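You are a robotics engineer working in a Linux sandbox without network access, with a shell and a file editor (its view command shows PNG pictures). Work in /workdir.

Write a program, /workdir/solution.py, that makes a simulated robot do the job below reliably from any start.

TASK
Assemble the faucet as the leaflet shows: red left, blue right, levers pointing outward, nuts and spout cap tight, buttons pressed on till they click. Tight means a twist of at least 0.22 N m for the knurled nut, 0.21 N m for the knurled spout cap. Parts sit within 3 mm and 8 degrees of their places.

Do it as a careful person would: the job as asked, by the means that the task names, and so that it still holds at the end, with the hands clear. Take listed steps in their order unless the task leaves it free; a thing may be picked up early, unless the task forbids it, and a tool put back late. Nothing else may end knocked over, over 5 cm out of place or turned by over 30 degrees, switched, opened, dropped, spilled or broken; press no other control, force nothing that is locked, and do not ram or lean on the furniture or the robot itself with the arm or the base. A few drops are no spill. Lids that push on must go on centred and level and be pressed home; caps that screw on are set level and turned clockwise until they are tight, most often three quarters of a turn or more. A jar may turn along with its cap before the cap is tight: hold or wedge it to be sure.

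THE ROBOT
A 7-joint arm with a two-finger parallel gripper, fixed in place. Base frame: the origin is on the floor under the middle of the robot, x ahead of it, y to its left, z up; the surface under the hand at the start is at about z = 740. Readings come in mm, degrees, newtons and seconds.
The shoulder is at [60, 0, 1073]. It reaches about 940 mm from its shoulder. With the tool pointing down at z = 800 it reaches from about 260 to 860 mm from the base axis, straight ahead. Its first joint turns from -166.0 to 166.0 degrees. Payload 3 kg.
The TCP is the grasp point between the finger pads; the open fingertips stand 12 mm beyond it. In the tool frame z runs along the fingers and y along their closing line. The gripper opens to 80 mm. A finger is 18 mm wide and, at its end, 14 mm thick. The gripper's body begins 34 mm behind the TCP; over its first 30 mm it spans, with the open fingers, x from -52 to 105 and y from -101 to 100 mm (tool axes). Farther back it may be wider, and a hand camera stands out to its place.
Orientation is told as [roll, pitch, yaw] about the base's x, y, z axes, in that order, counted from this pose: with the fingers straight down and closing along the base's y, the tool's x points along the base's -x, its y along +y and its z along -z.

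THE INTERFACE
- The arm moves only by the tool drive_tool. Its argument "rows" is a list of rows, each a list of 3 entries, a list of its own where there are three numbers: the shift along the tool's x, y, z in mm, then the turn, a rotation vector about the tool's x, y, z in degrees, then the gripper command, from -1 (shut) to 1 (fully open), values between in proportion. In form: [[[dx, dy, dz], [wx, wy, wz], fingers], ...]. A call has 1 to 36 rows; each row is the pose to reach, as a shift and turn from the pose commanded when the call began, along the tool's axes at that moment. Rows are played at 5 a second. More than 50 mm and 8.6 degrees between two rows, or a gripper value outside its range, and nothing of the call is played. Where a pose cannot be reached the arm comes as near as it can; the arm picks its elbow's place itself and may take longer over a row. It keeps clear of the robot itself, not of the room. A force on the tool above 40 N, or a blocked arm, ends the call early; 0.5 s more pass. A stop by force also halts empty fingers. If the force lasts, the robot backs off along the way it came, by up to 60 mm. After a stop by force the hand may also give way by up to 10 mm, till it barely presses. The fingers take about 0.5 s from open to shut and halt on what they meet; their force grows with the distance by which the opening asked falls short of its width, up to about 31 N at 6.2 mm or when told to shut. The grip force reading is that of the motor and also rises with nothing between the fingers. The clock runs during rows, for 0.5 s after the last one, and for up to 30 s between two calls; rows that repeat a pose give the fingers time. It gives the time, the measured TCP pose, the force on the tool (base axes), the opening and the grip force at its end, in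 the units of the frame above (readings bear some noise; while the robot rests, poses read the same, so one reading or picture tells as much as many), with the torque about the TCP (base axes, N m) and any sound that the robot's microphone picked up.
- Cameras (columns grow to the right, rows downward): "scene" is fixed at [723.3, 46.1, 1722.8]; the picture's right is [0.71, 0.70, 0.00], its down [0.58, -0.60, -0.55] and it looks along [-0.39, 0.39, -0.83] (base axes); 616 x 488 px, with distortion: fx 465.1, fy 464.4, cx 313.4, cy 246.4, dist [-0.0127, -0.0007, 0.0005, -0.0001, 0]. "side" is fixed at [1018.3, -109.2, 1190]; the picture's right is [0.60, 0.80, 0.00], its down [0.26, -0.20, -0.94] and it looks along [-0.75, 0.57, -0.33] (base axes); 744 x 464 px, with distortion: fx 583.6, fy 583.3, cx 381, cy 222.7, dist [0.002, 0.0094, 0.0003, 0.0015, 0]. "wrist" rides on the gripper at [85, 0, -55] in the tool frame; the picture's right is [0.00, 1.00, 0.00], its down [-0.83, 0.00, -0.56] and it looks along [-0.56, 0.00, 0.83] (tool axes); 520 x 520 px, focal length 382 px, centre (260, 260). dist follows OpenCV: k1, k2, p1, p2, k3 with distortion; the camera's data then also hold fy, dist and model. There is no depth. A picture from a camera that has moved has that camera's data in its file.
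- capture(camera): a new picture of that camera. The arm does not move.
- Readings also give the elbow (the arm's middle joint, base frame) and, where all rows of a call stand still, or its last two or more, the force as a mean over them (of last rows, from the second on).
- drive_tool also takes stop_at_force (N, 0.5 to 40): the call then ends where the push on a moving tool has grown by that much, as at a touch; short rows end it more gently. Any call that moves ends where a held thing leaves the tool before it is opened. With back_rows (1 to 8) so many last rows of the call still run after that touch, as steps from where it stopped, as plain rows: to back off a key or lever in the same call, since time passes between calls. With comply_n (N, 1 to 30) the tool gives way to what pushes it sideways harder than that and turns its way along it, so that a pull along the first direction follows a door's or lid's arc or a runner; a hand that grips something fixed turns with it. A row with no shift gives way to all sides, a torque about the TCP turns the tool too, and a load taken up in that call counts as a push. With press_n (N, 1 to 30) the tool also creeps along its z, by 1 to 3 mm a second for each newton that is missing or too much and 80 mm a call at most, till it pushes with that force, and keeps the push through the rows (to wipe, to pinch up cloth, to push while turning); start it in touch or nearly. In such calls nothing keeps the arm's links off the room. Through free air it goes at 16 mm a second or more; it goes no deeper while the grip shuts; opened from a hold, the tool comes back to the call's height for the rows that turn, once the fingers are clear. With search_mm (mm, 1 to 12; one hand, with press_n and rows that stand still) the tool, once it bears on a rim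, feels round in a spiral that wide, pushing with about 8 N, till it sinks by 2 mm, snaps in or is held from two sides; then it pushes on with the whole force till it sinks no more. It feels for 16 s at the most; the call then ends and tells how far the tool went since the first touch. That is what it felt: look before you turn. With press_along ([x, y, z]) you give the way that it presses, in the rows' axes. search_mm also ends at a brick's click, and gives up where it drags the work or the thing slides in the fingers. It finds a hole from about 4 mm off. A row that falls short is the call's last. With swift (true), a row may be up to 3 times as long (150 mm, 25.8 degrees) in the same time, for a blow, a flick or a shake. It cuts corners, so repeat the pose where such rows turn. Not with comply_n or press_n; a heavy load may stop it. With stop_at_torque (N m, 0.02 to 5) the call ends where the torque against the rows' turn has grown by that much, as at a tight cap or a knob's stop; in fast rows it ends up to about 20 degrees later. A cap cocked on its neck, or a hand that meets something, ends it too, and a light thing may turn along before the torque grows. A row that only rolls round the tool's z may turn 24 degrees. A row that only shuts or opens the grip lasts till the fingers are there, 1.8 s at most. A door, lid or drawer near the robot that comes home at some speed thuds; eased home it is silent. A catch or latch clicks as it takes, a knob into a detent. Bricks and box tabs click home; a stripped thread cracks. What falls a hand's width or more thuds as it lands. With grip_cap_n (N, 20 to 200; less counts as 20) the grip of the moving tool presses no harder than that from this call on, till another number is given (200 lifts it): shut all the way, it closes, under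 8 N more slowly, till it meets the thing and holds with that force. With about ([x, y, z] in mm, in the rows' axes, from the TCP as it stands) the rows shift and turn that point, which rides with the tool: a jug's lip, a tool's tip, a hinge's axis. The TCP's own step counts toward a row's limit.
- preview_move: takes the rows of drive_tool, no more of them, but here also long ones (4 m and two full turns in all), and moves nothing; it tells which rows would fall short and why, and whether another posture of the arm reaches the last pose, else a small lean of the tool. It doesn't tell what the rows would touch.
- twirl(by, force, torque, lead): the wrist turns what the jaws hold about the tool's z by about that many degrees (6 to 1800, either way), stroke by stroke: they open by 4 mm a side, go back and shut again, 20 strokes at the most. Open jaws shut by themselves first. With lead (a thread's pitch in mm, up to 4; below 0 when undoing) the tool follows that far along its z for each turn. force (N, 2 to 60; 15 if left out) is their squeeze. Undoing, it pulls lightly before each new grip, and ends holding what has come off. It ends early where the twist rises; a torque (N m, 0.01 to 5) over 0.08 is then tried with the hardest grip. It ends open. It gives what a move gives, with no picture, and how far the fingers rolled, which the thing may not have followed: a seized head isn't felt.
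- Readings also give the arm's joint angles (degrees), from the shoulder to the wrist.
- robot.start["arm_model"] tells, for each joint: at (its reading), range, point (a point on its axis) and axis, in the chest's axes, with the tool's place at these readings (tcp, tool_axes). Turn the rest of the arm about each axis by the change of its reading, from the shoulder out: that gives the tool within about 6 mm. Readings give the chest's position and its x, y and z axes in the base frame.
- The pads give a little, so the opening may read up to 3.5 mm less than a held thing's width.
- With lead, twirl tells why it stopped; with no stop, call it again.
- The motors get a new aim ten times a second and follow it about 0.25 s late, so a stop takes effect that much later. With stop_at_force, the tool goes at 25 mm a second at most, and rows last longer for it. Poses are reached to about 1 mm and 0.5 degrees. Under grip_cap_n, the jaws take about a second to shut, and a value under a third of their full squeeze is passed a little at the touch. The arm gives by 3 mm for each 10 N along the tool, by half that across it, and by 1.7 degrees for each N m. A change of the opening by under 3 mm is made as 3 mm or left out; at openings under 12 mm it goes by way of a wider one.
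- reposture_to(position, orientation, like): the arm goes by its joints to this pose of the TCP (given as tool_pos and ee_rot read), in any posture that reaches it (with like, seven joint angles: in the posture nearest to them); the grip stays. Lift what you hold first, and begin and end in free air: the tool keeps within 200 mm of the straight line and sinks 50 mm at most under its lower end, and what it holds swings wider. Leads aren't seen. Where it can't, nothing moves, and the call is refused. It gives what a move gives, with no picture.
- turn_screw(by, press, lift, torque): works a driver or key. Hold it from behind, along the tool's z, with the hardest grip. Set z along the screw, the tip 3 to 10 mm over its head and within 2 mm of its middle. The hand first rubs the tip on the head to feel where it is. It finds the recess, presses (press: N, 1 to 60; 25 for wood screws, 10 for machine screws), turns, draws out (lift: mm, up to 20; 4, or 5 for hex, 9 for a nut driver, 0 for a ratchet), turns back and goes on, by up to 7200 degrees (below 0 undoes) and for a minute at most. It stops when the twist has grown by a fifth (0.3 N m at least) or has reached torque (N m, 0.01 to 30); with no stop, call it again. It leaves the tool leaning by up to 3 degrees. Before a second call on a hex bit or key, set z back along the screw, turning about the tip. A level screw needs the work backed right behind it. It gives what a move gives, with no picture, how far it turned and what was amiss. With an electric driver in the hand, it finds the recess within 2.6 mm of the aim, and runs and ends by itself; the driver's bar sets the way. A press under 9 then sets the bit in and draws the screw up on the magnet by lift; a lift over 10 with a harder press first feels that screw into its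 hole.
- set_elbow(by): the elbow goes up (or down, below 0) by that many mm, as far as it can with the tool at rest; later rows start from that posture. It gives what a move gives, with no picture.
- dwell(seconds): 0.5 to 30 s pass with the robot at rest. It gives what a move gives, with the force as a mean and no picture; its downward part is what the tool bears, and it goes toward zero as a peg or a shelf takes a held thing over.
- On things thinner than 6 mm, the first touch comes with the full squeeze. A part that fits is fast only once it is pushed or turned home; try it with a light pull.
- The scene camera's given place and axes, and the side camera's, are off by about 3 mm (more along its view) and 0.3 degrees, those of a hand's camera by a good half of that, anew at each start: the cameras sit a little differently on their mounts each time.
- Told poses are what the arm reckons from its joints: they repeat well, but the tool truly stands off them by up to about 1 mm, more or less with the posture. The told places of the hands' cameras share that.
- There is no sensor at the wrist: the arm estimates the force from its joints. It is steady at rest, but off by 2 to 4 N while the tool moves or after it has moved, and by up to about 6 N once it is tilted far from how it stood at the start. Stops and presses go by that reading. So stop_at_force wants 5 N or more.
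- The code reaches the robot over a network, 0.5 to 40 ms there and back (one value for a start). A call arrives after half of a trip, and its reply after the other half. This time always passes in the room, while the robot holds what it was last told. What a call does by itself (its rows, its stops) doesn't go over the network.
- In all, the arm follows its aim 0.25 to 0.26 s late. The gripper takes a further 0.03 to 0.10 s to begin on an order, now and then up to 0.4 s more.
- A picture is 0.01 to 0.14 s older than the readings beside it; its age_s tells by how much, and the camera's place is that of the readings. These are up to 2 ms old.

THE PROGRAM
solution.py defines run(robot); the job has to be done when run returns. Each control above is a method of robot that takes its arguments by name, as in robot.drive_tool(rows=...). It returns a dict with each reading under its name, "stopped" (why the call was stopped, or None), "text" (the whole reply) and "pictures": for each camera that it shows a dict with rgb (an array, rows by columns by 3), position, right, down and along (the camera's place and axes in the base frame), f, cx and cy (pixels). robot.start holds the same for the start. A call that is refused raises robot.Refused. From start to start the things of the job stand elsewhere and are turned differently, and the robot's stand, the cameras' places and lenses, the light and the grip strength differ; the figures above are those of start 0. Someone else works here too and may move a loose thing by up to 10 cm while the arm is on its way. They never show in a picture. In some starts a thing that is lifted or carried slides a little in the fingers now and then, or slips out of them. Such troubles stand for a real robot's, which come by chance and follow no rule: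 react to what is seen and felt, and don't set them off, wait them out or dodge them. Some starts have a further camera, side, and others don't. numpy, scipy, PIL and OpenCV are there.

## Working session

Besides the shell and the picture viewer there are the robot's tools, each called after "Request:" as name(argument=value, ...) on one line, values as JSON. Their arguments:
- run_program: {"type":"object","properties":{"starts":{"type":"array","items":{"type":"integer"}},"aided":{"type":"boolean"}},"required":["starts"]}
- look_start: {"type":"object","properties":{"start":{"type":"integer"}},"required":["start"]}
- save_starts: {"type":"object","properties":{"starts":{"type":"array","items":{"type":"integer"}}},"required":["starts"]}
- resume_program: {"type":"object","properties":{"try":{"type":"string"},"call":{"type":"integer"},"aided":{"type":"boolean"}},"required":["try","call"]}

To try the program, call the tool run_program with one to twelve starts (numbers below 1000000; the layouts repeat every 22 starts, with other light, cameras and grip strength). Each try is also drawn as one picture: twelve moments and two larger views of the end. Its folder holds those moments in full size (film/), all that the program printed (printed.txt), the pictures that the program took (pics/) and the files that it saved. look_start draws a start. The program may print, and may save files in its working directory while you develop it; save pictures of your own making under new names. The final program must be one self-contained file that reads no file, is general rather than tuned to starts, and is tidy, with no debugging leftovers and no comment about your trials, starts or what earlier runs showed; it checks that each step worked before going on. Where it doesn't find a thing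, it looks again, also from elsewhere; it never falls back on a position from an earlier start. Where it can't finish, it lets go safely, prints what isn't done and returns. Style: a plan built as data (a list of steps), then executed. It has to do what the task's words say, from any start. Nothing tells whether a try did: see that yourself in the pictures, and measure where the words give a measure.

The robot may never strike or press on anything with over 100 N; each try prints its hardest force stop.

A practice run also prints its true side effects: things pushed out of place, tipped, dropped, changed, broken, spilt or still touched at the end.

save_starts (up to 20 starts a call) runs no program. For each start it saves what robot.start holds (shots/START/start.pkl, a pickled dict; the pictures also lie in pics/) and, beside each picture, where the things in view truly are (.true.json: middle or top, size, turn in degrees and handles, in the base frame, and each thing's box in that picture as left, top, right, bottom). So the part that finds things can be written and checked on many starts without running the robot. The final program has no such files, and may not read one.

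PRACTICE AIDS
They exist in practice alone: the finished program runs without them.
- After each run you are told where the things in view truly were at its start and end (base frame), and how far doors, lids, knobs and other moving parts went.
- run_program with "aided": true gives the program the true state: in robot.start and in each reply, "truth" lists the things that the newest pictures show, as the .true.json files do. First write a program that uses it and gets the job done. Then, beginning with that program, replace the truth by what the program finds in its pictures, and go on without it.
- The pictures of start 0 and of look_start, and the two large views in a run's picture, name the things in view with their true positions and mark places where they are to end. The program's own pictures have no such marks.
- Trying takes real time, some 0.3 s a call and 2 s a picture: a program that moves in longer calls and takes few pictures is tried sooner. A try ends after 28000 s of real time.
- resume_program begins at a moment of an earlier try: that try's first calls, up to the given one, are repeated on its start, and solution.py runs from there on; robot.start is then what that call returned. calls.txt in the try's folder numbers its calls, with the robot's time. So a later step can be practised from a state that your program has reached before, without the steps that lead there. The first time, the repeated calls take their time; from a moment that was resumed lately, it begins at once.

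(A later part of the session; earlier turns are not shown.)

```bash
cd /workdir; cat src/d_shapes.py src/e_match.py src/e_parts.py
```

```text
# -------------------------------------------------------------------------------------- shapes

def circle(radius, z, x=0.0, y=0.0):
    angles = np.radians(np.arange(0, 361, 10))
    return np.column_stack([x + radius * np.cos(angles), y + radius * np.sin(angles), 0 * angles + z])


def rectangle(x, y, z):
    return lattice(x, y, [z])[[0, 1, 3, 2, 0]]


def square(width, z):
    return rectangle((-width / 2, width / 2), (-width / 2, width / 2), z)


def spread(line, step):
    """Evenly spaced points on a polyline, and its direction at each."""
    legs = np.diff(line, axis=0)
    marks = np.append(0, np.cumsum(np.linalg.norm(legs, axis=1)))
    count = max(int(marks[-1] / step), 4)
    wanted = (np.arange(count) + 0.5) * marks[-1] / count
    leg = np.searchsorted(marks, wanted) - 1
    directions = unit(legs[leg])
    return line[leg] + (wanted - marks[leg])[:, None] * directions, directions


class Solid:
    """A convex body, given by its corners."""

    def __init__(self, corners, colour=None):
        self.corners, self.colour = np.asarray(corners, float), colour
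        self.low, self.high = self.corners.min(0), self.corners.max(0)
        self.middle = (self.low + self.high) / 2
        self.radius = np.linalg.norm(self.corners - self.middle, axis=1).max()

    @cached_property
    def faces(self):
        return np.unique(ConvexHull(self.corners).equations.round(4), axis=0)

    def distance(self, points):
        return (points @ self.faces[:, :3].T + self.faces[:, 3]).max(-1)

    def tops(self, pose, spots):
        """Height of its top over each spot (x, y), and 0 beside it."""
        normals = self.faces[:, :3] @ pose[:3, :3].T
        room = normals @ pose[:3, 3] - self.faces[:, 3] - spots @ normals[:, :2].T
        upper = normals[:, 2] > 1e-3
        tops = (room[:, upper] / normals[upper, 2]).min(1)
        return np.where((room - tops[:, None] * normals[:, 2] > -0.5).all(1), tops, 0)

    def hides(self, eye, points):
        rays = unit(points - eye)
        hidden = np.linalg.norm(np.cross(rays, self.middle - eye), axis=1) < self.radius
        if hidden.any():
            offsets = self.faces[:, 3] + 0.3
            first = self.faces[:, :3] @ eye + offsets
            last = points[hidden] @ self.faces[:, :3].T + offsets
            crossing = first / (first - last + 1e-9)
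            enters = np.where(first > last, crossing, 0).max(1)
            leaves = np.where(first > last, 1, crossing).min(1)
            hidden[hidden] = enters < leaves
        return hidden

    def outline(self, eye):
        ahead = unit(self.middle - eye)
        across = np.linalg.svd(ahead[None])[2][1:]
        rays = self.corners - eye
        flat = 1000 * rays @ across.T / np.maximum(rays @ ahead, 1.0)[:, None]
        order = cv2.convexHull(flat.astype(np.float32), returnPoints=False)[:, 0]
        return self.corners[np.append(order, order[0])]


def lathed(profile, colour=None, at=(0, 0)):
    return Solid(np.vstack([circle(radius, z, *at) for radius, z in profile]), colour)


def block(x, y, z, colour=None):
    return Solid(lattice(x, y, z), colour)


def pipe(start, end, colour=None):
    """A cone between two balls (x, z, radius) in the part's middle plane."""
    ball = np.vstack([circle(np.cos(a), np.sin(a))[:-1:2] for a in np.radians(span(90, 22.5))])
    ends = [np.array([x, 0, z]) + radius * ball[:, [0, 2, 1]] for x, z, radius in (start, end)]
    return Solid(np.vstack(ends), colour)


Sketch = namedtuple("Sketch", "points tangents weight paints")


class Shape:
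    """Convex solids, and lines on their faces that show as edges. underside: radii of circles there."""

    def __init__(self, solids, lines=(), outlined=True, underside=()):
        self.solids, self.lines, self.outlined = list(solids), list(lines), outlined
        self.underside = [circle(radius, 0) for radius in underside]
        self.corners = np.vstack([solid.corners for solid in self.solids])
        self.middle = (self.corners.min(0) + self.corners.max(0)) / 2
        self.radius = np.linalg.norm(self.corners - self.middle, axis=1).max()

    @cached_property
    def hub(self):
        """Those of its solids that stand on its axis."""
        return Shape([solid for solid in self.solids if abs(solid.middle[:2]).max() < 0.1])

    def hides(self, pose, eye, points, but=None):
        eye, points = carry(inverse(pose), eye), carry(inverse(pose), points)
        hidden = np.zeros(len(points), bool)
        if (np.linalg.norm(np.cross(unit(points - eye), self.middle - eye), axis=1) < self.radius).any():
            for solid in self.solids:
                if solid is not but:
                    hidden |= solid.hides(eye, points)
        return hidden

    def sketch(self, pose, view, step, others=()):
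        """The edges and coloured spots that a view should show; others are things in the way."""
        def in_sight(points, but=None):
            hidden = self.hides(pose, view.eye, points, but)
            for other in others:
                hidden |= other.shape.hides(other.pose, view.eye, points)
            return ~hidden

        eye = carry(inverse(pose), view.eye)
        outlines = [spread(solid.outline(eye), step) for solid in self.solids]
        lines = self.lines + (self.underside if eye[2] < 0 else [])
        edges = [spread(line, step) for line in lines] + (outlines if self.outlined else [])
        points = carry(pose, np.vstack([edge[0] for edge in edges]))
        tangents = np.vstack([edge[1] for edge in edges]) @ pose[:3, :3].T
        own = ~self.hides(pose, view.eye, points)
        seen = in_sight(points)
        paints = []
        for solid, (rim, _) in zip(self.solids, outlines):
            if solid.colour:
                spots = carry(pose, rim[::2] + 0.35 * (solid.middle - rim[::2]))
                paints.append((solid.colour, spots[in_sight(spots, solid)]))
        return Sketch(points[seen], tangents[seen], 1 / max(own.sum(), 1), paints)


def cartridge_shape(colour):
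    keys = [block(x, (-2, 2), (19, 23)) for x in ((-15, -9), (9, 15))]
    return Shape([lathed([(10, 0), (10, 30)], colour), lathed([(6.25, 30), (6.25, 52)], "brass"),
                  block((-4, 4), (-4, 4), (52, 72)), lathed([(3, 72), (3, 80)]), *keys],
                 [circle(10, 30), circle(6.25, 52), square(8, 72), circle(3, 80)])


def button_shape(colour):
    return Shape([lathed([(9.5, 0), (9.5, 9.7), (6.5, 11.2), (2, 12)], colour)], underside=(9.2, 3.3))


SPOUT_TUBE = [(14, 22, 10.2), (38, 30, 10.2), (75, 51, 8.8), (91, 52, 8.5), (101, 45.5, 8.5), (108, 33, 8.5)]
LEVER_HUB = lathed([(13.5, 0), (13.5, 16.7), (12.15, 18)])
SPOUT_HUB = lathed([(18.5, 0), (18.5, 44.6), (17.1, 46)])
SHAPES = {
    "ring": Shape([lathed([(27, 0), (27, 7.6), (25.6, 9)])], [circle(25.6, 9), circle(16.33, 9)],
                  underside=(26.7, 16.8)),
    "nut": Shape([lathed([(20.3, 0), (20.3, 19), (19.2, 20)], "brass")],
                 [circle(19.2, 20), circle(7, 20)], underside=(20, 16.8)),
    "bell": Shape([lathed([(24.3, 0), (24.3, 24), (22.5, 32), (18.5, 40), (12.65, 47)])],
                  [circle(12.65, 47), circle(6.86, 47)], underside=(24, 21.3)),
    "lever": Shape([LEVER_HUB, pipe((14, 11, 3.5), (24, 11, 3.5)), pipe((27, 11, 4.2), (53, 11, 5.5), "pale")],
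                   [circle(12.15, 18), square(8.2, 18), square(8.4, 0)], underside=[13.2]),
    "red cartridge": cartridge_shape("red"),
    "blue cartridge": cartridge_shape("blue"),
    "red button": button_shape("red"),
    "blue button": button_shape("blue"),
    "cap": Shape([lathed([(15, 0), (15, 13), (12.5, 16.5), (8, 19), (2, 20)])], [circle(13.5, 16.7)],
                 underside=(14.7, 6.8)),
    "rod": Shape([lathed([(2.5, 0), (2.5, 69)]), lathed([(4.5, 69), (7, 74), (7, 83), (4.5, 88)])],
                 [circle(4.5, 88)]),
    "spout": Shape([SPOUT_HUB, lathed([(20.5, 0), (20.5, 4)]), lathed([(7.5, 30.5), (7.5, 40.5)], at=(-35, 0)),
                    *[pipe(a, b) for a, b in zip(SPOUT_TUBE, SPOUT_TUBE[1:])]],
                   [circle(17.1, 46), square(14.5, 46), square(14.5, 0), circle(7.5, 40.5, -35),
                    circle(5, 40.5, -35)], underside=[20.2]),
}
DECK_X, DECK_Y = (-150.2, 150.2), (-45.3, 58.4)
DECK_TOP = rectangle(DECK_X, DECK_Y, 0)
FITTINGS = [*[lathed([(16, 0), (16, 24.2)], "brass", (x, 0)) for x in (-VALVE_X, VALVE_X)],
            lathed([(16, 0), (16, 6.8)]), block((-7, 7), (-7, 7), (7, 52), "brass"), lathed([(5.9, 52), (5.9, 68)])]
DECK_FROM_AFAR = Shape([block(DECK_X, DECK_Y, (-1, 0), "pale"), *FITTINGS], [DECK_TOP], outlined=False)
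DOTS = {"red": (-VALVE_X, -36), "blue": (VALVE_X, -36)}
DECK = Shape([block(DECK_X, DECK_Y, (-DECK_HEIGHT, 0)), *FITTINGS,
              *[lathed([(6.25, 0), (6.25, 0.1)], colour, at) for colour, at in DOTS.items()]],
             [DECK_TOP, *[circle(6.25, 0.1, *at) for at in DOTS.values()], circle(5.45, 0, 0, 35), circle(5.9, 67.9),
              *[circle(radius, z, x) for radius, z in ((15.37, 25.9), (10.53, 24.4)) for x in (-VALVE_X, VALVE_X)]],
             outlined=False)
TRAY = Shape([block((-50, 141), (-25, 99), (0, 6)), block((-14, 14), (-14, 14), (6, 45)),
              block((-50, 54), (43, 89), (6, 18.5)), block((94, 106), (44, 56), (6, 35))],
             [circle(10.5, 18.5, -25.5, 65), circle(10.5, 18.5, 29.5, 65), circle(3.5, 45)])
LEAFLET = Shape([Solid([(x, y, z) for x in (-209, 209) for y, z in ((0, 0), (135, 272), (270, 0))], "pale")],
                [np.array([[-209, 0, 0], [209, 0, 0], [209, 135, 272], [-209, 135, 272], [-209, 0, 0]], float)],
                outlined=False)
SHAPES.update(deck=DECK, tray=TRAY, leaflet=LEAFLET)


# ------------------------------------------------------------------------------------ matching

def image_normals(view, sketch):
    uv = view.project(sketch.points)
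    return uv, unit(view.project(sketch.points + 0.2 * sketch.tangents) - uv)[:, ::-1] * [1, -1]


def marks_of(shape, pose, views, shifts=np.zeros((1, 3)), others=(), rough=0):
    """How well the views show the shape at each shift from the pose, from 0 to 1."""
    hits, seen = np.zeros((2, len(shifts)))
    painted = {}
    for view in views:
        step = rough * max(shape.radius / 12, 2.0) or max(2 * view.pixel_size(pose[:3, 3]), shape.radius / 50)
        sketch = shape.sketch(pose, view, step, others)
        if len(sketch.points) < 4:
            continue
        across, down = image_normals(view, sketch)[1].T
        expected = np.column_stack([across * across - down * down, 2 * across * down])
        field = sample(view.edges_by_roughness[rough], view.project(sketch.points + shifts[:, None]))
        hits += (field[..., :2] * expected).sum((1, 2)) * sketch.weight
        seen += field[..., 2].sum(1) * sketch.weight
        for colour, spots in sketch.paints:
            if len(spots):
                found = sample(view.colours[colour], view.project(spots + shifts[:, None])).sum(1)
                painted[colour] = painted.get(colour, 0) + found
    marks = np.maximum(hits, 0) / np.maximum(seen, np.clip(0.6 * len(views), 0.6, 1.4))
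    for found in painted.values():
        marks *= np.minimum(1.0, 0.15 + 1.7 * (found[:, 0] + 0.3) / (found[:, 1] + 0.6))
    return marks


def sweep(shape, poses, views, shifts, others=(), rough=1):
    """The best mark and pose among the poses, each tried at all shifts."""
    marks = np.array([marks_of(shape, pose, views, shifts, others, rough) for pose in poses])
    best, shift = np.unravel_index(marks.argmax(), marks.shape)
    return marks.max(), shifted(poses[best], shifts[shift])


def by_mark(found):
    return found[0]


def level_shifts(half, step, heights=(0,)):
    return lattice(span(half, step), span(half, step), heights)


def yawed(pose, angles):
    return [turned(pose, angle * UP, pose[:3, 3]) for angle in angles]


def climb(shape, pose, views, others):
    """Betters a rough pose by small turns and shifts, as long as its mark rises."""
    for angle, step, rough in ((9, 3, 2), (4.5, 1.5, 1), (2.5, 1, 1)):
        turns, shifts, best = np.vstack([np.eye(3), -np.eye(3), [0, 0, 0]]), lattice(*[span(2, 1)] * 3), 0
        for _ in range(6):
            poses = [turned(pose, angle * turn, carry(pose, shape.middle)) for turn in turns]
            mark, pose = sweep(shape, poses, views, step * shifts, others, rough)
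            if mark < best + 0.003:
                break
            best = mark
    return pose


def edge_planes(shape, pose, view, reach, others):
    """Model points, and for each the plane through the eye and the edge found near it.

    The normals are scaled so that distances from the planes come out in pixels."""
    sketch = shape.sketch(pose, view, max(2.5 * view.pixel_size(pose[:3, 3]), shape.radius / 80), others)
    if len(sketch.points) < 4:
        return np.zeros((0, 3)), np.zeros((0, 3)), np.zeros(0), np.zeros(0)
    uv, normals = image_normals(view, sketch)
    offsets = span(reach + 1, 0.5)
    profile = sample(view.smooth, uv[:, None] + offsets[:, None] * normals[:, None])
    slope = np.linalg.norm(profile[:, 2:] - profile[:, :-2], axis=-1) / (profile[:, 1:-1].mean(-1) + 60)
    before, middle, after = slope[:, :-2], slope[:, 1:-1], slope[:, 2:]
    peaks = (middle >= before) & (middle > after)
    merit = peaks * np.minimum(middle, 0.25) * np.exp(-(offsets[2:-2] / reach) ** 2)
    best = np.arange(len(uv)), merit.argmax(1)
    bend = np.minimum(before - 2 * middle + after, -1e-6)
    misses = offsets[2:-2][best[1]] + 0.25 * ((before - after) / bend)[best] * peaks[best]
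    weights = np.clip((middle * peaks)[best] / 0.1 - 0.3, 0, 1) * view.shows(sketch.points)
    moved = [view.project(sketch.points + 0.1 * axis) - uv for axis in np.eye(3)]
    gradients = np.column_stack([10 * (shift * normals).sum(1) for shift in moved])
    return sketch.points, gradients, misses, weights


def twist_rows(points, gradients, pose):
    """Change of each miss with a shift and a turn (degrees) in the axes of the pose."""
    turning = np.radians(np.cross(points - pose[:3, 3], gradients))
    return np.hstack([gradients @ pose[:3, :3], turning @ pose[:3, :3]])


def robust_step(rows, misses, weights, doubt, so_far, reach):
    """One least-squares step that leaves stray edges out and keeps near the first guess."""
    scaled = rows * doubt
    step = np.zeros(len(doubt))
    for _ in range(6):
        trust = weights / (1 + ((misses - scaled @ step) / (0.3 * reach)) ** 2) ** 2
        step = np.linalg.solve(scaled.T @ (trust[:, None] * scaled) + np.eye(len(doubt)),
                               scaled.T @ (trust * misses) - so_far / np.maximum(doubt, 1e-9))
    return step * doubt


def fit(shape, pose, views, doubt, others=(), pivot=None, reaches=(3, 2.5, 2, 1.5, 1.5)):
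    """Draws a pose onto the edges. doubt: its spread along and about the axes of the pivot."""
    pivot = pose if pivot is None else pivot
    held = inverse(pivot) @ pose
    so_far = np.zeros(6)
    for reach in reaches if views else ():
        found = [edge_planes(shape, pivot @ held, view, reach, others) for view in views]
        points, gradients, misses, weights = map(np.concatenate, zip(*found))
        step = robust_step(twist_rows(points, gradients, pivot), misses, weights,
                           np.array(doubt, float), so_far, reach)
        pivot, so_far = nudged(pivot, step), so_far + step
    return pivot @ held


def fit_deck_and_mount(deck, mount, views):
    """The deck's pose and the camera's place on the hand, from views of the deck from all round."""
    doubt = np.array([10, 10, 5, 0.1, 0.1, 3, 3, 3, 3, 0.4, 0.4, 0.4])
    so_far = np.zeros(12)
    for reach in (8, 6, 4, 3, 2, 1.5, 1.5):
        found = []
        for view in views:
            points, gradients, misses, weights = edge_planes(DECK, deck, view, reach, ())
            rows = np.hstack([twist_rows(points, gradients, deck), -twist_rows(points, gradients, view.pose)])
            found.append((rows, misses, weights))
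        step = robust_step(*map(np.concatenate, zip(*found)), doubt, so_far, reach)
        deck, mount, so_far = nudged(deck, step[:6]), nudged(mount, step[6:]), so_far + step
        for view in views:
            view.pose = view.tool @ mount
    return deck, mount
# ------------------------------------------------------------------------------- finding things

COUNTS = {"nut": 2, "ring": 3, "bell": 2, "red cartridge": 1, "blue cartridge": 1, "red button": 1,
          "blue button": 1, "spout": 1, "lever": 2, "cap": 1, "tray": 1, "rod": 1}

# A way for a thing to rest: its poses about the spot where its round core is sought, that core,
# the yaws to try, and the spread of its pose along and about its own axes.
Stance = namedtuple("Stance", "kind poses core yaws doubt")
LEVEL, UPRIGHT, LOOSE = (3, 3, 0.3, 0, 0, 0), (3, 3, 0.3, 0, 0, 6), (3, 3, 3, 4, 4, 4)


def cartridge_stances(colour):
    kind = f"{colour} cartridge"
    standing = Shape(SHAPES[kind].solids[:2], [circle(10, 30), circle(3, 80)])
    body = Shape([lathed([(9, 3), (12, 10), (9, 17)], colour)])
    lying = [frame((-15, 0, 10), pitch=90) @ frame(yaw=90)]
    return [Stance(kind, [frame(), frame(6 * UP)], standing, range(0, 180, 10), (3, 3, 1, 0.5, 0.5, 8)),
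            Stance(kind, lying, body, range(0, 360, 6), (3, 0.3, 3, 0.5, 4, 0))]


STANCES = [
    *[Stance(kind, [frame()], SHAPES[kind], [0], LEVEL)
      for kind in ("ring", "nut", "bell", "cap", "red button", "blue button")],
    Stance("lever", [frame()], Shape([LEVER_HUB], [circle(12.15, 18)]), range(0, 360, 4), UPRIGHT),
    *cartridge_stances("red"), *cartridge_stances("blue"),
    Stance("spout", [frame(top * UP, pitch=pitch) @ frame(-46 * UP) for top, pitch in ((50.5, 18.5), (52, 2))],
           Shape([lathed([(18.5, 49), (17.1, 51)])], [circle(16.8, 51), circle(8.2, 51)]), range(0, 360, 4), LOOSE),
    Stance("tray", [frame((25.5, -65, 0)), frame((-29.5, -65, 0))], Shape([lathed([(10.5, 18.4), (10.5, 18.5)])]),
           range(0, 360, 3), (3, 3, 0, 0, 0, 2)),
    Stance("rod", [frame(6 * UP)], Shape([lathed([(4.5, 75), (7, 80), (7, 89), (4.5, 94)])], [circle(4.5, 94)]),
           [0], (2, 2, 0.5, 1.5, 1.5, 0)),
]
CELL = 36.0
GLIMPSED, FAINT, CLEAR = 0.2, 0.3, 0.45
USUAL, NOVEL = 0.1, 0.08
TOPPLING_TILTS = {"rod": [(0, 90)], "spout": [(-15, 12), (-15, 20), (7, 92), (0, 122)]}
BASES = ("deck", "tray")


def views_of(point, views, most=4):
    """The views that show the point, the steepest first."""
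    showing = [view for view in views if view.shows(point + lattice([-10, 10], [-10, 10], [0])).sum() >= 3]
    return sorted(showing, key=lambda view: unit(point - view.eye)[2])[:most]


def busy_cells(middles, views):
    """Those of the cells where something stands out from the wood, each with its views."""
    cells = []
    for middle in middles:
        near = views_of(middle, views, 3)
        around = middle + level_shifts(CELL / 2, 9, (10, 45))
        if near and np.median([sample(view.busy, view.project(around)).max() for view in near]) > 0.06:
            cells.append((middle, near))
    return cells


def core_peaks(stance, cells, taken):
    """The best spot for the stance's core in each cell, best first, away from what is known."""
    peaks, relief = [], Relief(taken, 3)
    for middle, views in cells:
        shifts = level_shifts(CELL / 2, 2.0)
        shifts = shifts[relief.depth(middle + shifts + stance.core.middle) < -3]
        if len(shifts):
            peaks.append(sweep(stance.core, [frame(middle)], views, shifts))
    kept = []
    for mark, pose in sorted(peaks, key=by_mark, reverse=True):
        if mark > 0.1 and all(np.linalg.norm(pose[:3, 3] - other[:3, 3]) > 15 for other in kept):
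            kept.append(pose)
    return kept


def settle_stance(stance, spot, views, others):
    """The mark and the thing, if its core is at about this spot."""
    shape = SHAPES[stance.kind]
    views = views_of(spot[:3, 3] + stance.core.middle, views)
    poses = [spot @ frame(yaw=yaw) @ pose for yaw in stance.yaws for pose in stance.poses]
    _, pose = sweep(shape, poses, views[:2] if len(poses) > 50 else views, level_shifts(4.5, 1.5))
    thing = Thing(stance.kind, fit(shape, pose, views, stance.doubt, others), stance.doubt)
    return marks_of(shape, thing.pose, views, others=others)[0], thing


def overlap(first, second):
    def pokes(one, other):
        middles = carry(inverse(other.pose) @ one.pose, [solid.middle for solid in one.shape.solids])
        return any((solid.distance(middles) < 0).any() for solid in other.shape.solids)

    return pokes(first, second) or pokes(second, first)


def search(kind, wanted, cells, views, known):
    """Up to so many things of a kind, each with its mark, that the views show in the cells besides the known ones."""
    taken = [thing for thing in known if "tray" not in (kind, thing.kind) or thing.kind in ("deck", "leaflet")]
    found = []

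    def best(least):
        chosen = []
        for mark, thing in sorted(found, key=by_mark, reverse=True):
            if mark >= least and not any(overlap(thing, other) for other in [one for _, one in chosen] + taken):
                chosen.append((mark, thing))
        return chosen[:wanted]

    for stance in STANCES:
        if stance.kind == kind and len(best(CLEAR)) < wanted:
            for tries, spot in enumerate(core_peaks(stance, cells, taken)[:wanted + 7]):
                found.append(settle_stance(stance, spot, views, known))
                if len(best(CLEAR)) == wanted and (tries > wanted or len(stance.yaws) > 1):
                    break
    return best(FAINT)


def laid_down(kind, attitude):
    """The part so turned, with its middle over the origin and its lowest point on it."""
    shape = SHAPES[kind]
    return shifted(attitude, -np.append(carry(attitude, shape.middle)[:2], carry(attitude, shape.corners)[:, 2].min()))


def rests_of(kind):
    """Ways to let go of the part on the table, each with its doubt afterwards.

    The usual ones come first; then ever more tilted ones, from which it topples."""
    usual = [([stance.poses[0]], stance.doubt) for stance in STANCES if stance.kind == kind != "rod"]
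    tilts = [] if len(usual) > 1 else TOPPLING_TILTS.get(kind, [(0, 25), (0, 55), (0, 90)])
    sides = (1, -1) if keyed(kind) else [1]
    return usual + [([laid_down(kind, frame(pitch=pitch, roll=side * roll)) for side in sides], None)
                    for pitch, roll in tilts]


def attitudes(kind):
    """Coarse poses for all the ways in which the part may lie."""
    if kind in ("lever", "spout"):
        return [frame(yaw=yaw, pitch=pitch, roll=roll) for yaw, pitch, roll in
                lattice(range(0, 360, 8), [0], range(0, 360, 30))]
    step = 10 if SHAPES[kind].radius > 40 else 15
    return [frame(yaw=yaw, pitch=pitch) for pitch in range(0, 181, step) for yaw in
            np.linspace(0, 360, max(round(360 / step * np.sin(np.radians(pitch))), 1), endpoint=False)]


def novelty(view, known, size):
    """How full of strong edges that belong to nothing known a patch of that size round each pixel is."""
    strength = view.strong_edges.copy()
    for thing in known:
        cv2.polylines(strength, [view.pixels(carry(thing.pose, line)) for line in thing.shape.lines], False, 0, 7)
        for solid in thing.shape.solids:
            hull = cv2.convexHull(view.pixels(carry(thing.pose, solid.corners)))
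            cv2.polylines(strength, [hull], True, 0, 7)
            if thing.kind not in BASES or solid in FITTINGS:
                cv2.fillConvexPoly(strength, hull, 0)
    return cv2.blur(strength, (round(size / view.pixel_size(view.on_plane(view.centre, TABLE_Z))),) * 2)


def novel_places(size, middles, views, known):
    """Round each middle, the spots just over the table, tray or deck where something new shows; the newest first."""
    ground = Relief([thing for thing in known if thing.kind in BASES], 0)
    maps, places = {view: novelty(view, known, size) for view in views}, []
    for middle in middles:
        spots = middle + lattice(*[span(1.5 * CELL, 3)] * 2, range(4, 135, 5))
        spots, near = spots[abs(ground.depth(spots) + 24) < 22], views_of(middle, views, 3)
        if len(near) > 1:
            values = np.array([sample(maps[view], view.project(spots)) for view in near])
            hidden = ~np.array([view.shows(spots) for view in near])
            values = np.where(hidden.sum(0) > len(near) - 2, 0, (values + hidden).min(0))
            if values.max() > NOVEL:
                places.append((values.max(), spots[values > 0.55 * values.max()], near))
    return sorted(places, key=by_mark, reverse=True)


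def symmetries(kind):
    """The turns that leave a part looking the same."""
    step = 360 if kind in ("lever", "spout") else 180 if "cartridge" in kind else 10
    return np.array([frame(yaw=yaw) for yaw in range(0, 360, step)])


def keyed(kind):
    return len(symmetries(kind)) < 3


def angle_between(kind, first, second):
    turns = (inverse(first) @ second @ symmetries(kind))[:, :3, :3]
    return np.degrees(Rotation.from_matrix(turns).magnitude().min())


def levelled(part):
    """A part with a flat foot that seems to stand nearly upright does stand upright."""
    if tilt_of(part.pose) < 8 and part.kind != "spout":
        part.put(frame(part.pose[:3, 3], bearing(part.pose[:3, 0])))
        part.doubt = (3, 3, 1.5, 0, 0, 6 * keyed(part.kind))
    return part


def search_tumbled(kind, middles, views, known):
    """Marks and poses for a part that lies anyhow, where something new shows."""
    shape, found = SHAPES[kind], []
    spins = range(0, 180, 10) if "cartridge" in kind else [0]
    for _, spots, near in novel_places(1.6 * min(shape.hub.radius, 30), middles, views, known)[:6]:
        poses = [shifted(pose, spots.mean(0) - carry(pose, shape.hub.middle)) for pose in attitudes(kind)]
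        guesses = [sweep(shape, [pose], near, spots - spots.mean(0), rough=2) for pose in poses]
        tried = []
        for _, pose in sorted(guesses, key=by_mark, reverse=True):
            if len(tried) < 8 and all(angle_between(kind, pose, other) > 25 for other in tried):
                tried.append(pose)
        for pose in tried:
            pose = climb(shape, pose, near, known)
            _, pose = sweep(shape, [pose @ frame(yaw=spin) for spin in spins], near, np.zeros((1, 3)))
            thing = levelled(Thing(kind, fit(shape, pose, near, LOOSE, known, frame(carry(pose, shape.middle))), LOOSE))
            if thing.low[2] > TABLE_Z - 7 and not any(overlap(thing, other) for other in known
                                                      if other.kind not in BASES):
                found.append((marks_of(shape, thing.pose, near, others=known)[0], thing))
    return sorted(found, key=by_mark, reverse=True)
```

```bash
cd /workdir; cat src/f_room.py src/g_move.py src/h_survey.py src/i_grasp.py
```

```text
# ---------------------------------------------------------------------------------------- room

class Thing:
    """doubt is how loosely its pose is known, along and about its own axes: None once it is lost."""

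    def __init__(self, kind, pose, doubt=None):
        self.kind, self.shape, self.doubt = kind, SHAPES[kind], doubt
        self.seated, self.wound, self.failed_grips = False, 0.0, []
        self.put(pose)

    def put(self, pose):
        self.pose, self.middle = pose, carry(pose, self.shape.middle)
        corners = carry(pose, self.shape.corners)
        self.low, self.high = corners.min(0), corners.max(0)
        self.patches = {}

    def patch(self, margin):
        """Its heights on a millimetre grid, widened by the margin, and the grid's first corner."""
        corner = np.floor(self.low[:2]).astype(int) - margin - 1
        if margin not in self.patches and margin:
            disk = cv2.getStructuringElement(cv2.MORPH_ELLIPSE, (2 * margin + 1,) * 2)
            self.patches[margin] = cv2.dilate(np.pad(self.patch(0)[0], margin), disk)
        elif margin not in self.patches:
            heights = np.zeros(np.ceil(self.high[:2]).astype(int) + 2 - corner, np.float32)
            for solid in self.shape.solids:
                cells = carry(self.pose, solid.corners)[:, :2] - corner
                i, j = lattice(*map(np.arange, cells.min(0).astype(int), cells.max(0) + 1)).astype(int).T
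                heights[i, j] = np.maximum(heights[i, j], solid.tops(self.pose, corner + np.column_stack([i, j])))
            self.patches[0] = heights
        return self.patches[margin], corner


class Relief:
    """How high the things stand, seen from above and widened by a margin."""
    HALF = 1500

    def __init__(self, things, margin, floor=TABLE_Z):
        self.floor = floor
        self.heights = np.zeros((2 * self.HALF,) * 2, np.float32)
        for thing in things:
            patch, (i, j) = thing.patch(margin)
            window = self.heights[i + self.HALF:, j + self.HALF:][:patch.shape[0], :patch.shape[1]]
            np.maximum(window, patch[:window.shape[0], :window.shape[1]], out=window)

    def depth(self, points):
        """How far each point lies under it."""
        cells = np.clip(points[..., :2] + self.HALF + 0.5, 0, 2 * self.HALF - 1).astype(int)
        return np.maximum(self.heights[cells[..., 0], cells[..., 1]], self.floor) - points[..., 2]


@lru_cache(maxsize=16)
def relief_of(placed_things, margin, floor):
    return Relief([thing for thing, _ in placed_things], margin, floor)


def deck_guesses(view):
    """Poses of the deck, best first, that put one of its brass fittings on a brass patch."""
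    middles, areas = view.blobs("brass", 5)
    spots = view.on_plane(middles[np.argsort(-areas)], TABLE_Z + DECK_HEIGHT + 13) - 13 * UP
    guesses = []
    for spot in spots[abs(np.hypot(*spots[:, :2].T) - 600) < 300][:12]:
        poses = [frame(spot, bearing(spot) - 90 + angle) for angle in span(60, 3)]
        shifts = lattice(span(112, 4), span(16, 4), [0])
        guesses.append(max((sweep(DECK_FROM_AFAR, [pose], [view], shifts @ pose[:3, :3].T) for pose in poses),
                           key=by_mark))
    return sorted(guesses, key=by_mark, reverse=True)


def find_leaflet(deck, views):
    shifts = lattice(span(250, 5), span(140, 5), [0]) @ deck[:3, :3].T
    _, pose = sweep(LEAFLET, yawed(deck @ frame((0, 220, -DECK_HEIGHT)), span(24, 2)), views, shifts)
    pose = fit(LEAFLET, pose, views, [5, 5, 0, 0, 0, 2])
    return marks_of(LEAFLET, pose, views)[0], pose
# ---------------------------------------------------------------------------- moving and looking

TALLEST_LOOSE = TABLE_Z + 90
MOST_STRAIN = 2.8


class Mover:
    """Takes the hand, and what it holds, from place to place without touching what is known."""

    def __init__(self, robot):
        self.arm = Arm(robot)
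        self.deck = self.leaflet = self.work_area = None
        self.loose = []
        self.held = self.grip = None

    def things(self, but=None):
        return [thing for thing in (self.deck, self.leaflet, *self.loose) if thing not in (None, but, self.held)]

    def relief(self, margin, but=None, floor=TABLE_Z):
        return relief_of(tuple((thing, thing.pose.tobytes()) for thing in self.things(but)), margin, floor)

    def rise(self, poses, opening, margin, but=None, floor=TABLE_Z, load=(), tucked=False):
        """How far each pose has to rise for the arm to pass over the things, widened by the margin.

        Tucked fingers may be under the rim of the deck."""
        relief, fingers = self.relief(margin, but, floor), riding(poses, finger_skin(round(opening)))
        depths = [relief.depth(fingers), relief.depth(riding(poses, BODY_SKIN)) + 2,
                  self.relief(22, but).depth(self.arm.link_points(poses)) + 5,
                  relief.depth(riding(poses, np.reshape(load, (-1, 3))))]
        if tucked:
            x, y, z = np.moveaxis(carry(inverse(self.deck.pose), fingers), -1, 0)
            depths[0][(abs(x) < 130) & (abs(y) > 22) & (abs(y - 6.5) < 53.5 + margin) & (z < -20)] = -1
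        return np.concatenate(depths, 1).max(1)

    def routes(self, goal):
        """Ways to the goal, the easiest first, that turn as the last joint allows."""
        start, shoulder = self.arm.pose, self.arm.shoulder
        first, last = tool_angles(start), tool_angles(goal)
        swing = wrap(bearing(goal[:3, 3] - shoulder) - bearing(start[:3, 3] - shoulder))
        unwinding = self.arm.reading["joint angles"][6] - posture_for(shoulder, goal[None]).twist[0]
        last[0] = wrap(last[0], first[0] + swing + unwinding)
        count = int(max(np.linalg.norm(goal[:3, 3] - start[:3, 3]) / 32, np.abs(last - first).max() / 6)) + 2
        routes = []
        for ease in (0.0, 0.4, 0.8):
            route = []
            for share in np.linspace(0, 1, count):
                origin = start[:3, 3] + share * (goal[:3, 3] - start[:3, 3])
                angles = first + share * (last - first)
                pull = ease * np.sin(np.pi * share)
                outward = (origin - shoulder) * [1, 1, 0]
                route.append(tool_frame(origin + pull * (540 * unit(outward) - outward),
                                        angles[0], *(1 - pull) * angles[1:]))
            routes.append(self.raised(np.array(route)))
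        return sorted(routes, key=lambda poses: max(self.arm.strain(poses).max(), 0.5))

    def raised(self, route):
        """The route, as high as it has to be, with one rise and one fall."""
        load = carry(inverse(self.grip.grasp), self.held.shape.corners[::3]) if self.held else ()
        needed = route[:, 2, 3] + np.maximum(self.rise(route, self.arm.opening, 22, None, TALLEST_LOOSE, load) + 12, 0)
        route[:, 2, 3] = np.minimum(np.maximum.accumulate(needed), np.maximum.accumulate(needed[::-1])[::-1])
        route[:, 2, 3] = maximum_filter1d(route[:, 2, 3], 5)
        return route

    def way_to(self, goal, then=()):
        """Waypoints to the goal, if the arm can follow them and then the further poses."""
        for route in self.routes(goal)[:2]:
            way = [route[0], *route, route[-1], goal]
            if self.arm.can_follow(way + list(then)):
                return way
        return None

    def go(self, way, step=45.0):
        stop = self.arm.follow(way, step=min(step, 36) if self.held else step)
        if stop:
            raise Trouble(f"the arm was stopped on its way: {stop}")

    def go_to_one_of(self, goals, then=lambda index: ()):
        """Goes to the first goal that the arm can reach, if need be from a fresh posture, and tells which."""
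        for fresh in (False, True):
            if fresh and len(goals):
                self.refresh_posture(goals[0])
            for index, goal in enumerate(goals):
                way = self.way_to(goal, then(index))
                if way:
                    self.go(way)
                    return index
        return None

    def rise_to(self, height):
        self.arm.follow([shifted(self.arm.pose, max(height - self.arm.pose[2, 3], 0) * UP)], step=35)

    def refresh_posture(self, goal):
        """Goes by the joints to an easy pose, high up and facing the goal."""
        azimuth = float(np.clip(bearing(goal[:3, 3] - self.arm.shoulder), -100, 100))
        self.rise_to(1120)
        origin = self.arm.shoulder + 460 * towards(azimuth) + 50 * UP
        self.arm.reposture(tool_frame(origin, azimuth), like=[azimuth, -10, 0, 110, 0, 80, -45])

    def viewpoints(self, target, distance, slants=(0, 12, 24, 36), liked=0.0, yaws=span(179, 15), but=None):
        """The easiest poses from which the wrist camera has the target in the middle of its picture."""
        choices = lattice(yaws, slants, (0, 50, 120))
        poses = np.array([tool_frame((0, 0, 0), yaw, CAMERA_SLANT - slant) for yaw, slant, _ in choices])
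        cameras = poses @ self.arm.mount
        eyes = target - (distance + choices[:, 2:]) * cameras[:, :3, 2]
        poses[:, :3, 3] = eyes - cameras[:, :3, 3]
        strain = self.arm.strain(poses)
        twist = posture_for(self.arm.shoulder, poses).twist - self.arm.reading["joint angles"][6]
        cost = 3 * strain + abs(choices[:, 1] - liked) / 15 + abs(twist) / 120 + choices[:, 2] / 15
        free = np.flatnonzero((strain < 0.8) & (self.rise(poses, 80.0, 14) < -12))
        found = []
        for index in free[np.argsort(cost[free])]:
            around = target + lattice([-14, 14], [-14, 14], [0]) + 35 * unit(eyes[index] - target)
            hidden = np.any([thing.shape.hides(thing.pose, eyes[index], around) for thing in self.things(but)]
                            or [[False]], 0)
            found.append((hidden.sum(), poses[index]))
            if sum(not hidden for hidden, _ in found) == 6:
                break
        return [pose for _, pose in sorted(found, key=by_mark)[:6]]

    def look(self, target, distance, **wishes):
        """A list of one view of the target, or of none where the hand cannot get a sight of it."""
        if self.go_to_one_of(self.viewpoints(target, distance, **wishes)) is None:
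            return []
        if self.arm.opening < 78:
            self.arm.open(80)
        return [self.arm.photograph()]
class Surveyor(Mover):
    """Finds the deck, what stands round it, and the parts."""

    def find_deck(self):
        """From the fixed camera if it can; else it swings the arm and looks again, with the hand's too."""
        arm = self.arm
        views = [View(arm.robot.start["pictures"]["scene"])]
        heading = bearing(arm.pose[:3, 3])
        for swing in (-40, 40, -80, 80, 0):
            for view in views:
                for mark, guess in deck_guesses(view)[:2]:
                    if mark > 0.4 and self.confirm_deck(guess):
                        return
            azimuth = np.clip(heading + swing, -110, 110)
            self.go_to_one_of([tool_frame(480 * towards(azimuth) + 1150 * UP, azimuth)])
            views = [arm.photograph(), arm.fixed_view()]
        raise Trouble("the deck was not found")

    def confirm_deck(self, guess):
        views = self.look(guess[:3, 3], 400)
        mark, pose = sweep(DECK, yawed(guess, span(4, 1)), views, level_shifts(30, 1.5))
        if mark >= 0.3:
            self.deck = Thing("deck", fit(DECK, pose, views, [3, 3, 0, 0, 0, 1]))
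        return mark >= 0.3

    def find_leaflet(self):
        for attempt in range(3):
            views = [self.arm.fixed_view()]
            mark, pose = find_leaflet(self.deck.pose, views)
            if mark < 0.35:
                views = self.look(carry(self.deck.pose, [100 * (attempt - 1), 220, 0]), 480, liked=20)
                mark, pose = find_leaflet(self.deck.pose, views)
            if mark >= 0.35:
                self.leaflet = Thing("leaflet", pose)
                return

    def calibrate(self):
        """Looks at the deck from all round, near and far, to place both it and the wrist camera."""
        deck, views = self.deck.pose, []
        for turn, x, distance, slant in ((-90, -102, 180, 34), (-90, 0, 300, 0), (0, 102, 180, 34), (0, -102, 190, 5),
                                         (90, -102, 180, 34), (90, 102, 190, 5), (180, 102, 180, 34),
                                         (180, 0, 300, 10)):
            views += self.look(carry(deck, [x, -10, 13]), distance, slants=(slant, 20), liked=slant,
                               yaws=bearing(deck[:3, 3]) + turn + span(30, 10), but=self.deck)
        deck, self.arm.mount = fit_deck_and_mount(deck, self.arm.mount, views)
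        self.deck.put(frame(deck[:3, 3], bearing(deck[:3, 0])))
        if marks_of(DECK, self.deck.pose, views)[0] < 0.5:
            raise Trouble("the pictures of the deck do not agree")

    def missing(self):
        counts = {kind: count - sum(thing.kind == kind for thing in self.loose) for kind, count in COUNTS.items()}
        return {kind: count for kind, count in counts.items() if count > 0}

    def table_cells(self, views, middles):
        covers = [carry(self.deck.pose, DECK_TOP)]
        covers += [carry(self.leaflet.pose, LEAFLET.corners)] if self.leaflet else []
        return busy_cells(middles, [view.without(covers) for view in views])

    def overviews(self):
        """Views of the whole table and the spots to search in them; then with more views from other places."""
        views = []
        for front, back, first in ((-150, 130, 450), (-90, 80, 360)):
            row = np.arange(-first, first + 1, 180)
            for x, y in [(x, front) for x in row] + [(x, back) for x in row[::-1]]:
                views += self.look(carry(self.deck.pose, [x, y, -DECK_HEIGHT]), 400, slants=(0, 12, 24, 36, 48))
            yield views, carry(self.deck.pose, lattice(span(650, CELL), span(360, CELL), [-DECK_HEIGHT]))

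    def survey(self):
        """Searches the table for the things that are not accounted for."""
        for views, middles in self.overviews():
            cells = self.table_cells(views, middles)
            for kind, count in self.missing().items():
                self.loose += [thing for _, thing in search(kind, count, cells, views, self.things())]
            for tray in [thing for thing in self.loose if thing.kind == "tray" and "rod" in self.missing()]:
                rod = Thing("rod", tray.pose @ frame(6 * UP), LOOSE)
                if self.recognise(rod, self.close_views(rod)):
                    self.loose.append(rod)
            if not self.missing():
                return

    def take_stock(self):
        self.find_deck()
        self.find_leaflet()
        self.calibrate()
        self.survey()
        middles = np.array([thing.middle[:2] for thing in self.things()], np.float32)
        self.work_area = cv2.convexHull(middles)

    def search_rounds(self, spot):
        """Views and the spots to search in them: round one place, then everywhere."""
        target, views = spot + self.relief(0).depth(spot) * UP, []
        for turn, slant in ((0, 0), (-80, 28), (80, 28)):
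            views += self.look(target, 290, slants=(0, 14, 28, 42), liked=slant,
                               yaws=bearing(spot) + turn + span(60, 15))
        yield views, spot + level_shifts(150, CELL)
        yield from self.overviews()

    def sightings(self, kind, views, middles):
        """Places that may hold a part of that kind, the likeliest first, each as the ways in which it may lie."""
        known, coarse = self.things(), np.array([3 * CELL, 3 * CELL, 1])
        found = [(mark + USUAL, thing) for mark, thing in search(kind, 2, self.table_cells(views, middles), views, known)]
        found += search_tumbled(kind, np.unique((middles / coarse).round(), axis=0) * coarse, views, known)
        places = []
        for thing in [thing for mark, thing in sorted(found, key=by_mark, reverse=True) if mark >= FAINT]:
            same = [ways for ways in places if overlap(thing, ways[0])]
            if not same:
                places.append([thing])
            elif all(angle_between(kind, thing.pose, other.pose) > 15 for other in same[0]):
                same[0].append(thing)
        return places[:3]

    def likeliest(self, ways):
        """The one of these ways for a part to lie that close views bear out, or None."""
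        self.loose.append(ways[0])
        try:
            views = self.close_views(ways[0], len(ways) > 1)
        finally:
            self.loose.remove(ways[0])
        marks = [self.recognise(thing, views) for thing in ways]
        marks = [mark and mark + USUAL / 2 * (tilt_of(thing.pose) < 25) for mark, thing in zip(marks, ways)]
        return ways[np.argmax(marks)] if any(marks) else None

    def hunt(self, part):
        """Finds a part that is not where it was."""
        self.loose.remove(part)
        try:
            for views, middles in self.search_rounds(part.middle * [1, 1, 0] + TABLE_Z * UP):
                for thing in filter(None, map(self.likeliest, self.sightings(part.kind, views, middles))):
                    part.put(thing.pose)
                    part.doubt, part.failed_grips = thing.doubt, []
                    return
        finally:
            self.loose.append(part)
        raise Trouble(f"the {part.kind} was not found")

    def close_views(self, part, doubtful=False):
        """One view from close by; two from different sides where the part's height or attitude is in doubt."""
        views = self.look(part.middle, 170, liked=18, but=part)
        if views and (doubtful or part.doubt[2] > 1):
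            aside = tool_angles(self.arm.pose)[0] + np.outer([1, -1], range(60, 150, 15)).ravel()
            views += self.look(part.middle, 170, slants=(24, 36, 48), liked=36, yaws=aside, but=part)
        return views

    def recognise(self, part, views):
        """How well the views show the part at about its place, or 0. If they do, its pose is bettered."""
        others = self.things(part)
        angles = span(9, 3) if any(part.doubt[3:]) else [0]
        poses = [turned(part.pose, angle * UP, part.middle) for angle in angles]
        _, pose = sweep(part.shape, poses, views, level_shifts(6, 0.75), others)
        pose = fit(part.shape, pose, views, part.doubt, others, reaches=(6, 4, 3, 2, 1.5, 1.5))
        mark = marks_of(part.shape, pose, views, others=others)[0]
        if mark < FAINT:
            return 0.0
        part.put(pose)
        return mark
# ------------------------------------------------------------------------------------- grasping

# A way to take a part: the TCP and the ends of the lines that the pads touch, as (x, z) in the part's
# frame; the hand's yaws there and its rolls about the first line; the width between the pads; a cost;
# and the angles by which the closing pads may swing the part round on the table.
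Pinch = namedtuple("Pinch", "at lines yaws rolls width cost swings", defaults=[0.0, (0,)])
MAKESHIFT = 3.0


def upright_pinch(z, low, high, width, yaws=(0,), cost=0.0):
    return Pinch((0, z), [((0, low), (0, high))], yaws, [0], width, cost)


CARTRIDGE_PINCHES = [upright_pinch(67, 52, 72, 8, (0, 90)), upright_pinch(50, 31, 52, 12.5, range(0, 180, 15), 1.0)]
PINCHES = {
    "ring": [upright_pinch(4.5, 0.5, 7.6, 54)],
    "nut": [upright_pinch(20, 1, 19, 41)],
    "bell": [upright_pinch(26, 1, 24, 48.5)],
    "lever": [upright_pinch(15, 1, 16.7, 27, (0, 180)),
              upright_pinch(15, 1, 16.7, 27, [yaw + more for yaw in (0, 180) for more in span(66, 6) if more], 0.3),
              Pinch((22.5, 14), [((0, 2), (0, 16)), ((53, 8), (53, 14))],
                    [yaw + more for yaw in (90, 270) for more in span(15, 5)], [0], 72, MAKESHIFT),
              Pinch((45, 13), [((38, 11), (53, 11))], (0, 180), [0], 10.5, MAKESHIFT, span(45, 15)),
              Pinch((33, 13), [((28, 11), (41, 11))], (0, 180), [0], 9.5, MAKESHIFT, span(45, 15))],
    "spout": [Pinch((31, 31), [((24, 25.3), (38, 30))], (0, 180), (0, -12, 12, -24, 24), 20.5),
              Pinch((47, 35), [((39, 30.6), (55, 39.7))], (0, 180), np.outer([1, -1], range(60, 121, 6)).ravel(), 20,
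                    MAKESHIFT)],
    "cap": [upright_pinch(13, 1, 13, 30)],
    "rod": [upright_pinch(83, 74, 83, 14)],
    "red cartridge": CARTRIDGE_PINCHES, "blue cartridge": CARTRIDGE_PINCHES,
    "red button": [upright_pinch(6, 1, 9.7, 19)], "blue button": [upright_pinch(6, 1, 9.7, 19)],
}
SLACK, FINGER_GAP = 12.0, 1.2

# Ways to leave with a part: a rise, then a pull along the hand's heading together with a change of its lean.
EXITS = [(0, 0, 0), *[(0, pull, 0) for pull in (15, -15, 30, -30)], *lattice([24], (12, -12), (10, -10))]

Grip = namedtuple("Grip", "cost tool grasp width opening exit", defaults=[EXITS[0]])


def grips_on(part, pinch, raises):
    """Ways to take the part as it lies, in groups that hold it alike."""
    at, floor = np.array([pinch.at[0], 0, pinch.at[1]]), max(part.low[2], TABLE_Z) + FINGER_GAP
    ends = np.insert(np.array(pinch.lines, float), 1, 0, axis=2)
    lines, lengths = np.linspace(ends[:, 0], ends[:, 1], 20), np.linalg.norm(ends[:, 1] - ends[:, 0], axis=1)
    for yaw, pitch, roll, swing in lattice(pinch.yaws, range(-180, 180, 5), pinch.rolls, pinch.swings):
        grasp = turned(tool_frame(at, yaw, pitch), roll * unit(ends[0, 1] - ends[0, 0]), ends[0, 0])
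        poses = turned(part.pose, swing * UP, carry(part.pose, at)) @ symmetries(part.kind)
        ups = (poses @ grasp)[:, 2, :3]
        usable = (ups[:, 2] < -0.38) & (abs(ups[:, 1]) < min(abs(ups[:, 1]).min() + 0.06, 0.45))
        while usable.any():
            alike = usable & (np.linalg.norm(ups - ups[usable.argmax()], axis=1) < 0.06)
            usable &= ~alike
            tool, opening = poses[alike][0] @ grasp, min(pinch.width + SLACK + abs(swing) / 2, 80)
            lift = max(floor - carry(tool, finger_skin(opening))[:, 2].min(), 0)
            for aside, higher in lattice((0, -3.5, 3.5, -6.5, 6.5), raises):
                shift = (lift + higher) * UP + aside * unit(np.cross(tool[:3, 1], UP))
                moved = grasp @ frame((shift - (shift @ tool[:3, 1]) * tool[:3, 1]) @ tool[:3, :3])
                x, _, z = np.moveaxis(carry(inverse(moved), lines), -1, 0)
                touch = (np.mean((abs(x) < 8.5) & (z > -7) & (z < 11.7), 0) * lengths).min()
                if touch >= 3.4:
                    cost = (tilt_of(tool @ FINGERS_DOWN) / 70 + 2 * abs(tool[2, 1]) + abs(swing) / 40
                            + (aside / 5) ** 2 + higher / 8 + 2 / touch)
                    yield Grip(pinch.cost + cost, poses[alike] @ moved, moved, pinch.width, opening)


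def fouls(shape, grasp, width):
    """Whether more than the pads would touch the part."""
    points = carry(grasp, np.vstack([finger_skin(width + 3.5, 2.5) * [1.25, 1, 1], BODY_SKIN + 1.5 * UP]))
    points = points[np.linalg.norm(points - shape.middle, axis=1) < shape.radius + 1]
    return any((solid.distance(points) < 0.4).any() for solid in shape.solids)


def backed(tool, length):
    """The pose so much higher up that the pads stay in their planes."""
    return shifted(tool, length * unit(UP - tool[2, 1] * tool[:3, 1]))


def way_out(tool, rise, pull, lean):
    """The poses of an exit; from the last one the way up is free."""
    raised, heading = shifted(tool, rise * UP), unit(np.cross(tool[:3, 1], UP))
    return np.array([shifted(turned(raised, share * lean * tool[:3, 1], raised[:3, 3]), share * pull * heading)
                     for share in (0, 0.5, 1)])


def grasp_in(view, shape, grasp):
    """The grasp that the view shows, if that clearly differs from the one expected."""
    tool, down = view.tool, backed(view.tool, -1)[:3, 3] - view.tool[:3, 3]
    taken, pivot = tool @ inverse(grasp), tool.copy()
    pivot[:3, :3] = np.column_stack([np.cross(tool[:3, 1], down), tool[:3, 1], down])
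    best = marks_of(shape, fit(shape, taken, [view], (0.03, 0.3, 0.05, 0.1, 0.2, 0.1), pivot=pivot), [view])[0]
    for angles, better in (([0], 0.1), ([angle for angle in span(24, 3) if abs(angle) > 3], 0.2)):
        swung = [turned(taken, angle * tool[:3, 1], tool[:3, 3]) for angle in angles]
        pose = sweep(shape, swung, [view], np.outer(np.arange(-2, 14, 0.5), down))[1]
        pose = fit(shape, pose, [view], (0.03, 0.3, 0.5, 0.1, 0.2 if len(angles) == 1 else 1, 0.1), pivot=pivot)
        mark = marks_of(shape, pose, [view])[0]
        if mark > max(best + better, 0.4):
            best, grasp = mark, inverse(pose) @ tool
    return grasp
```

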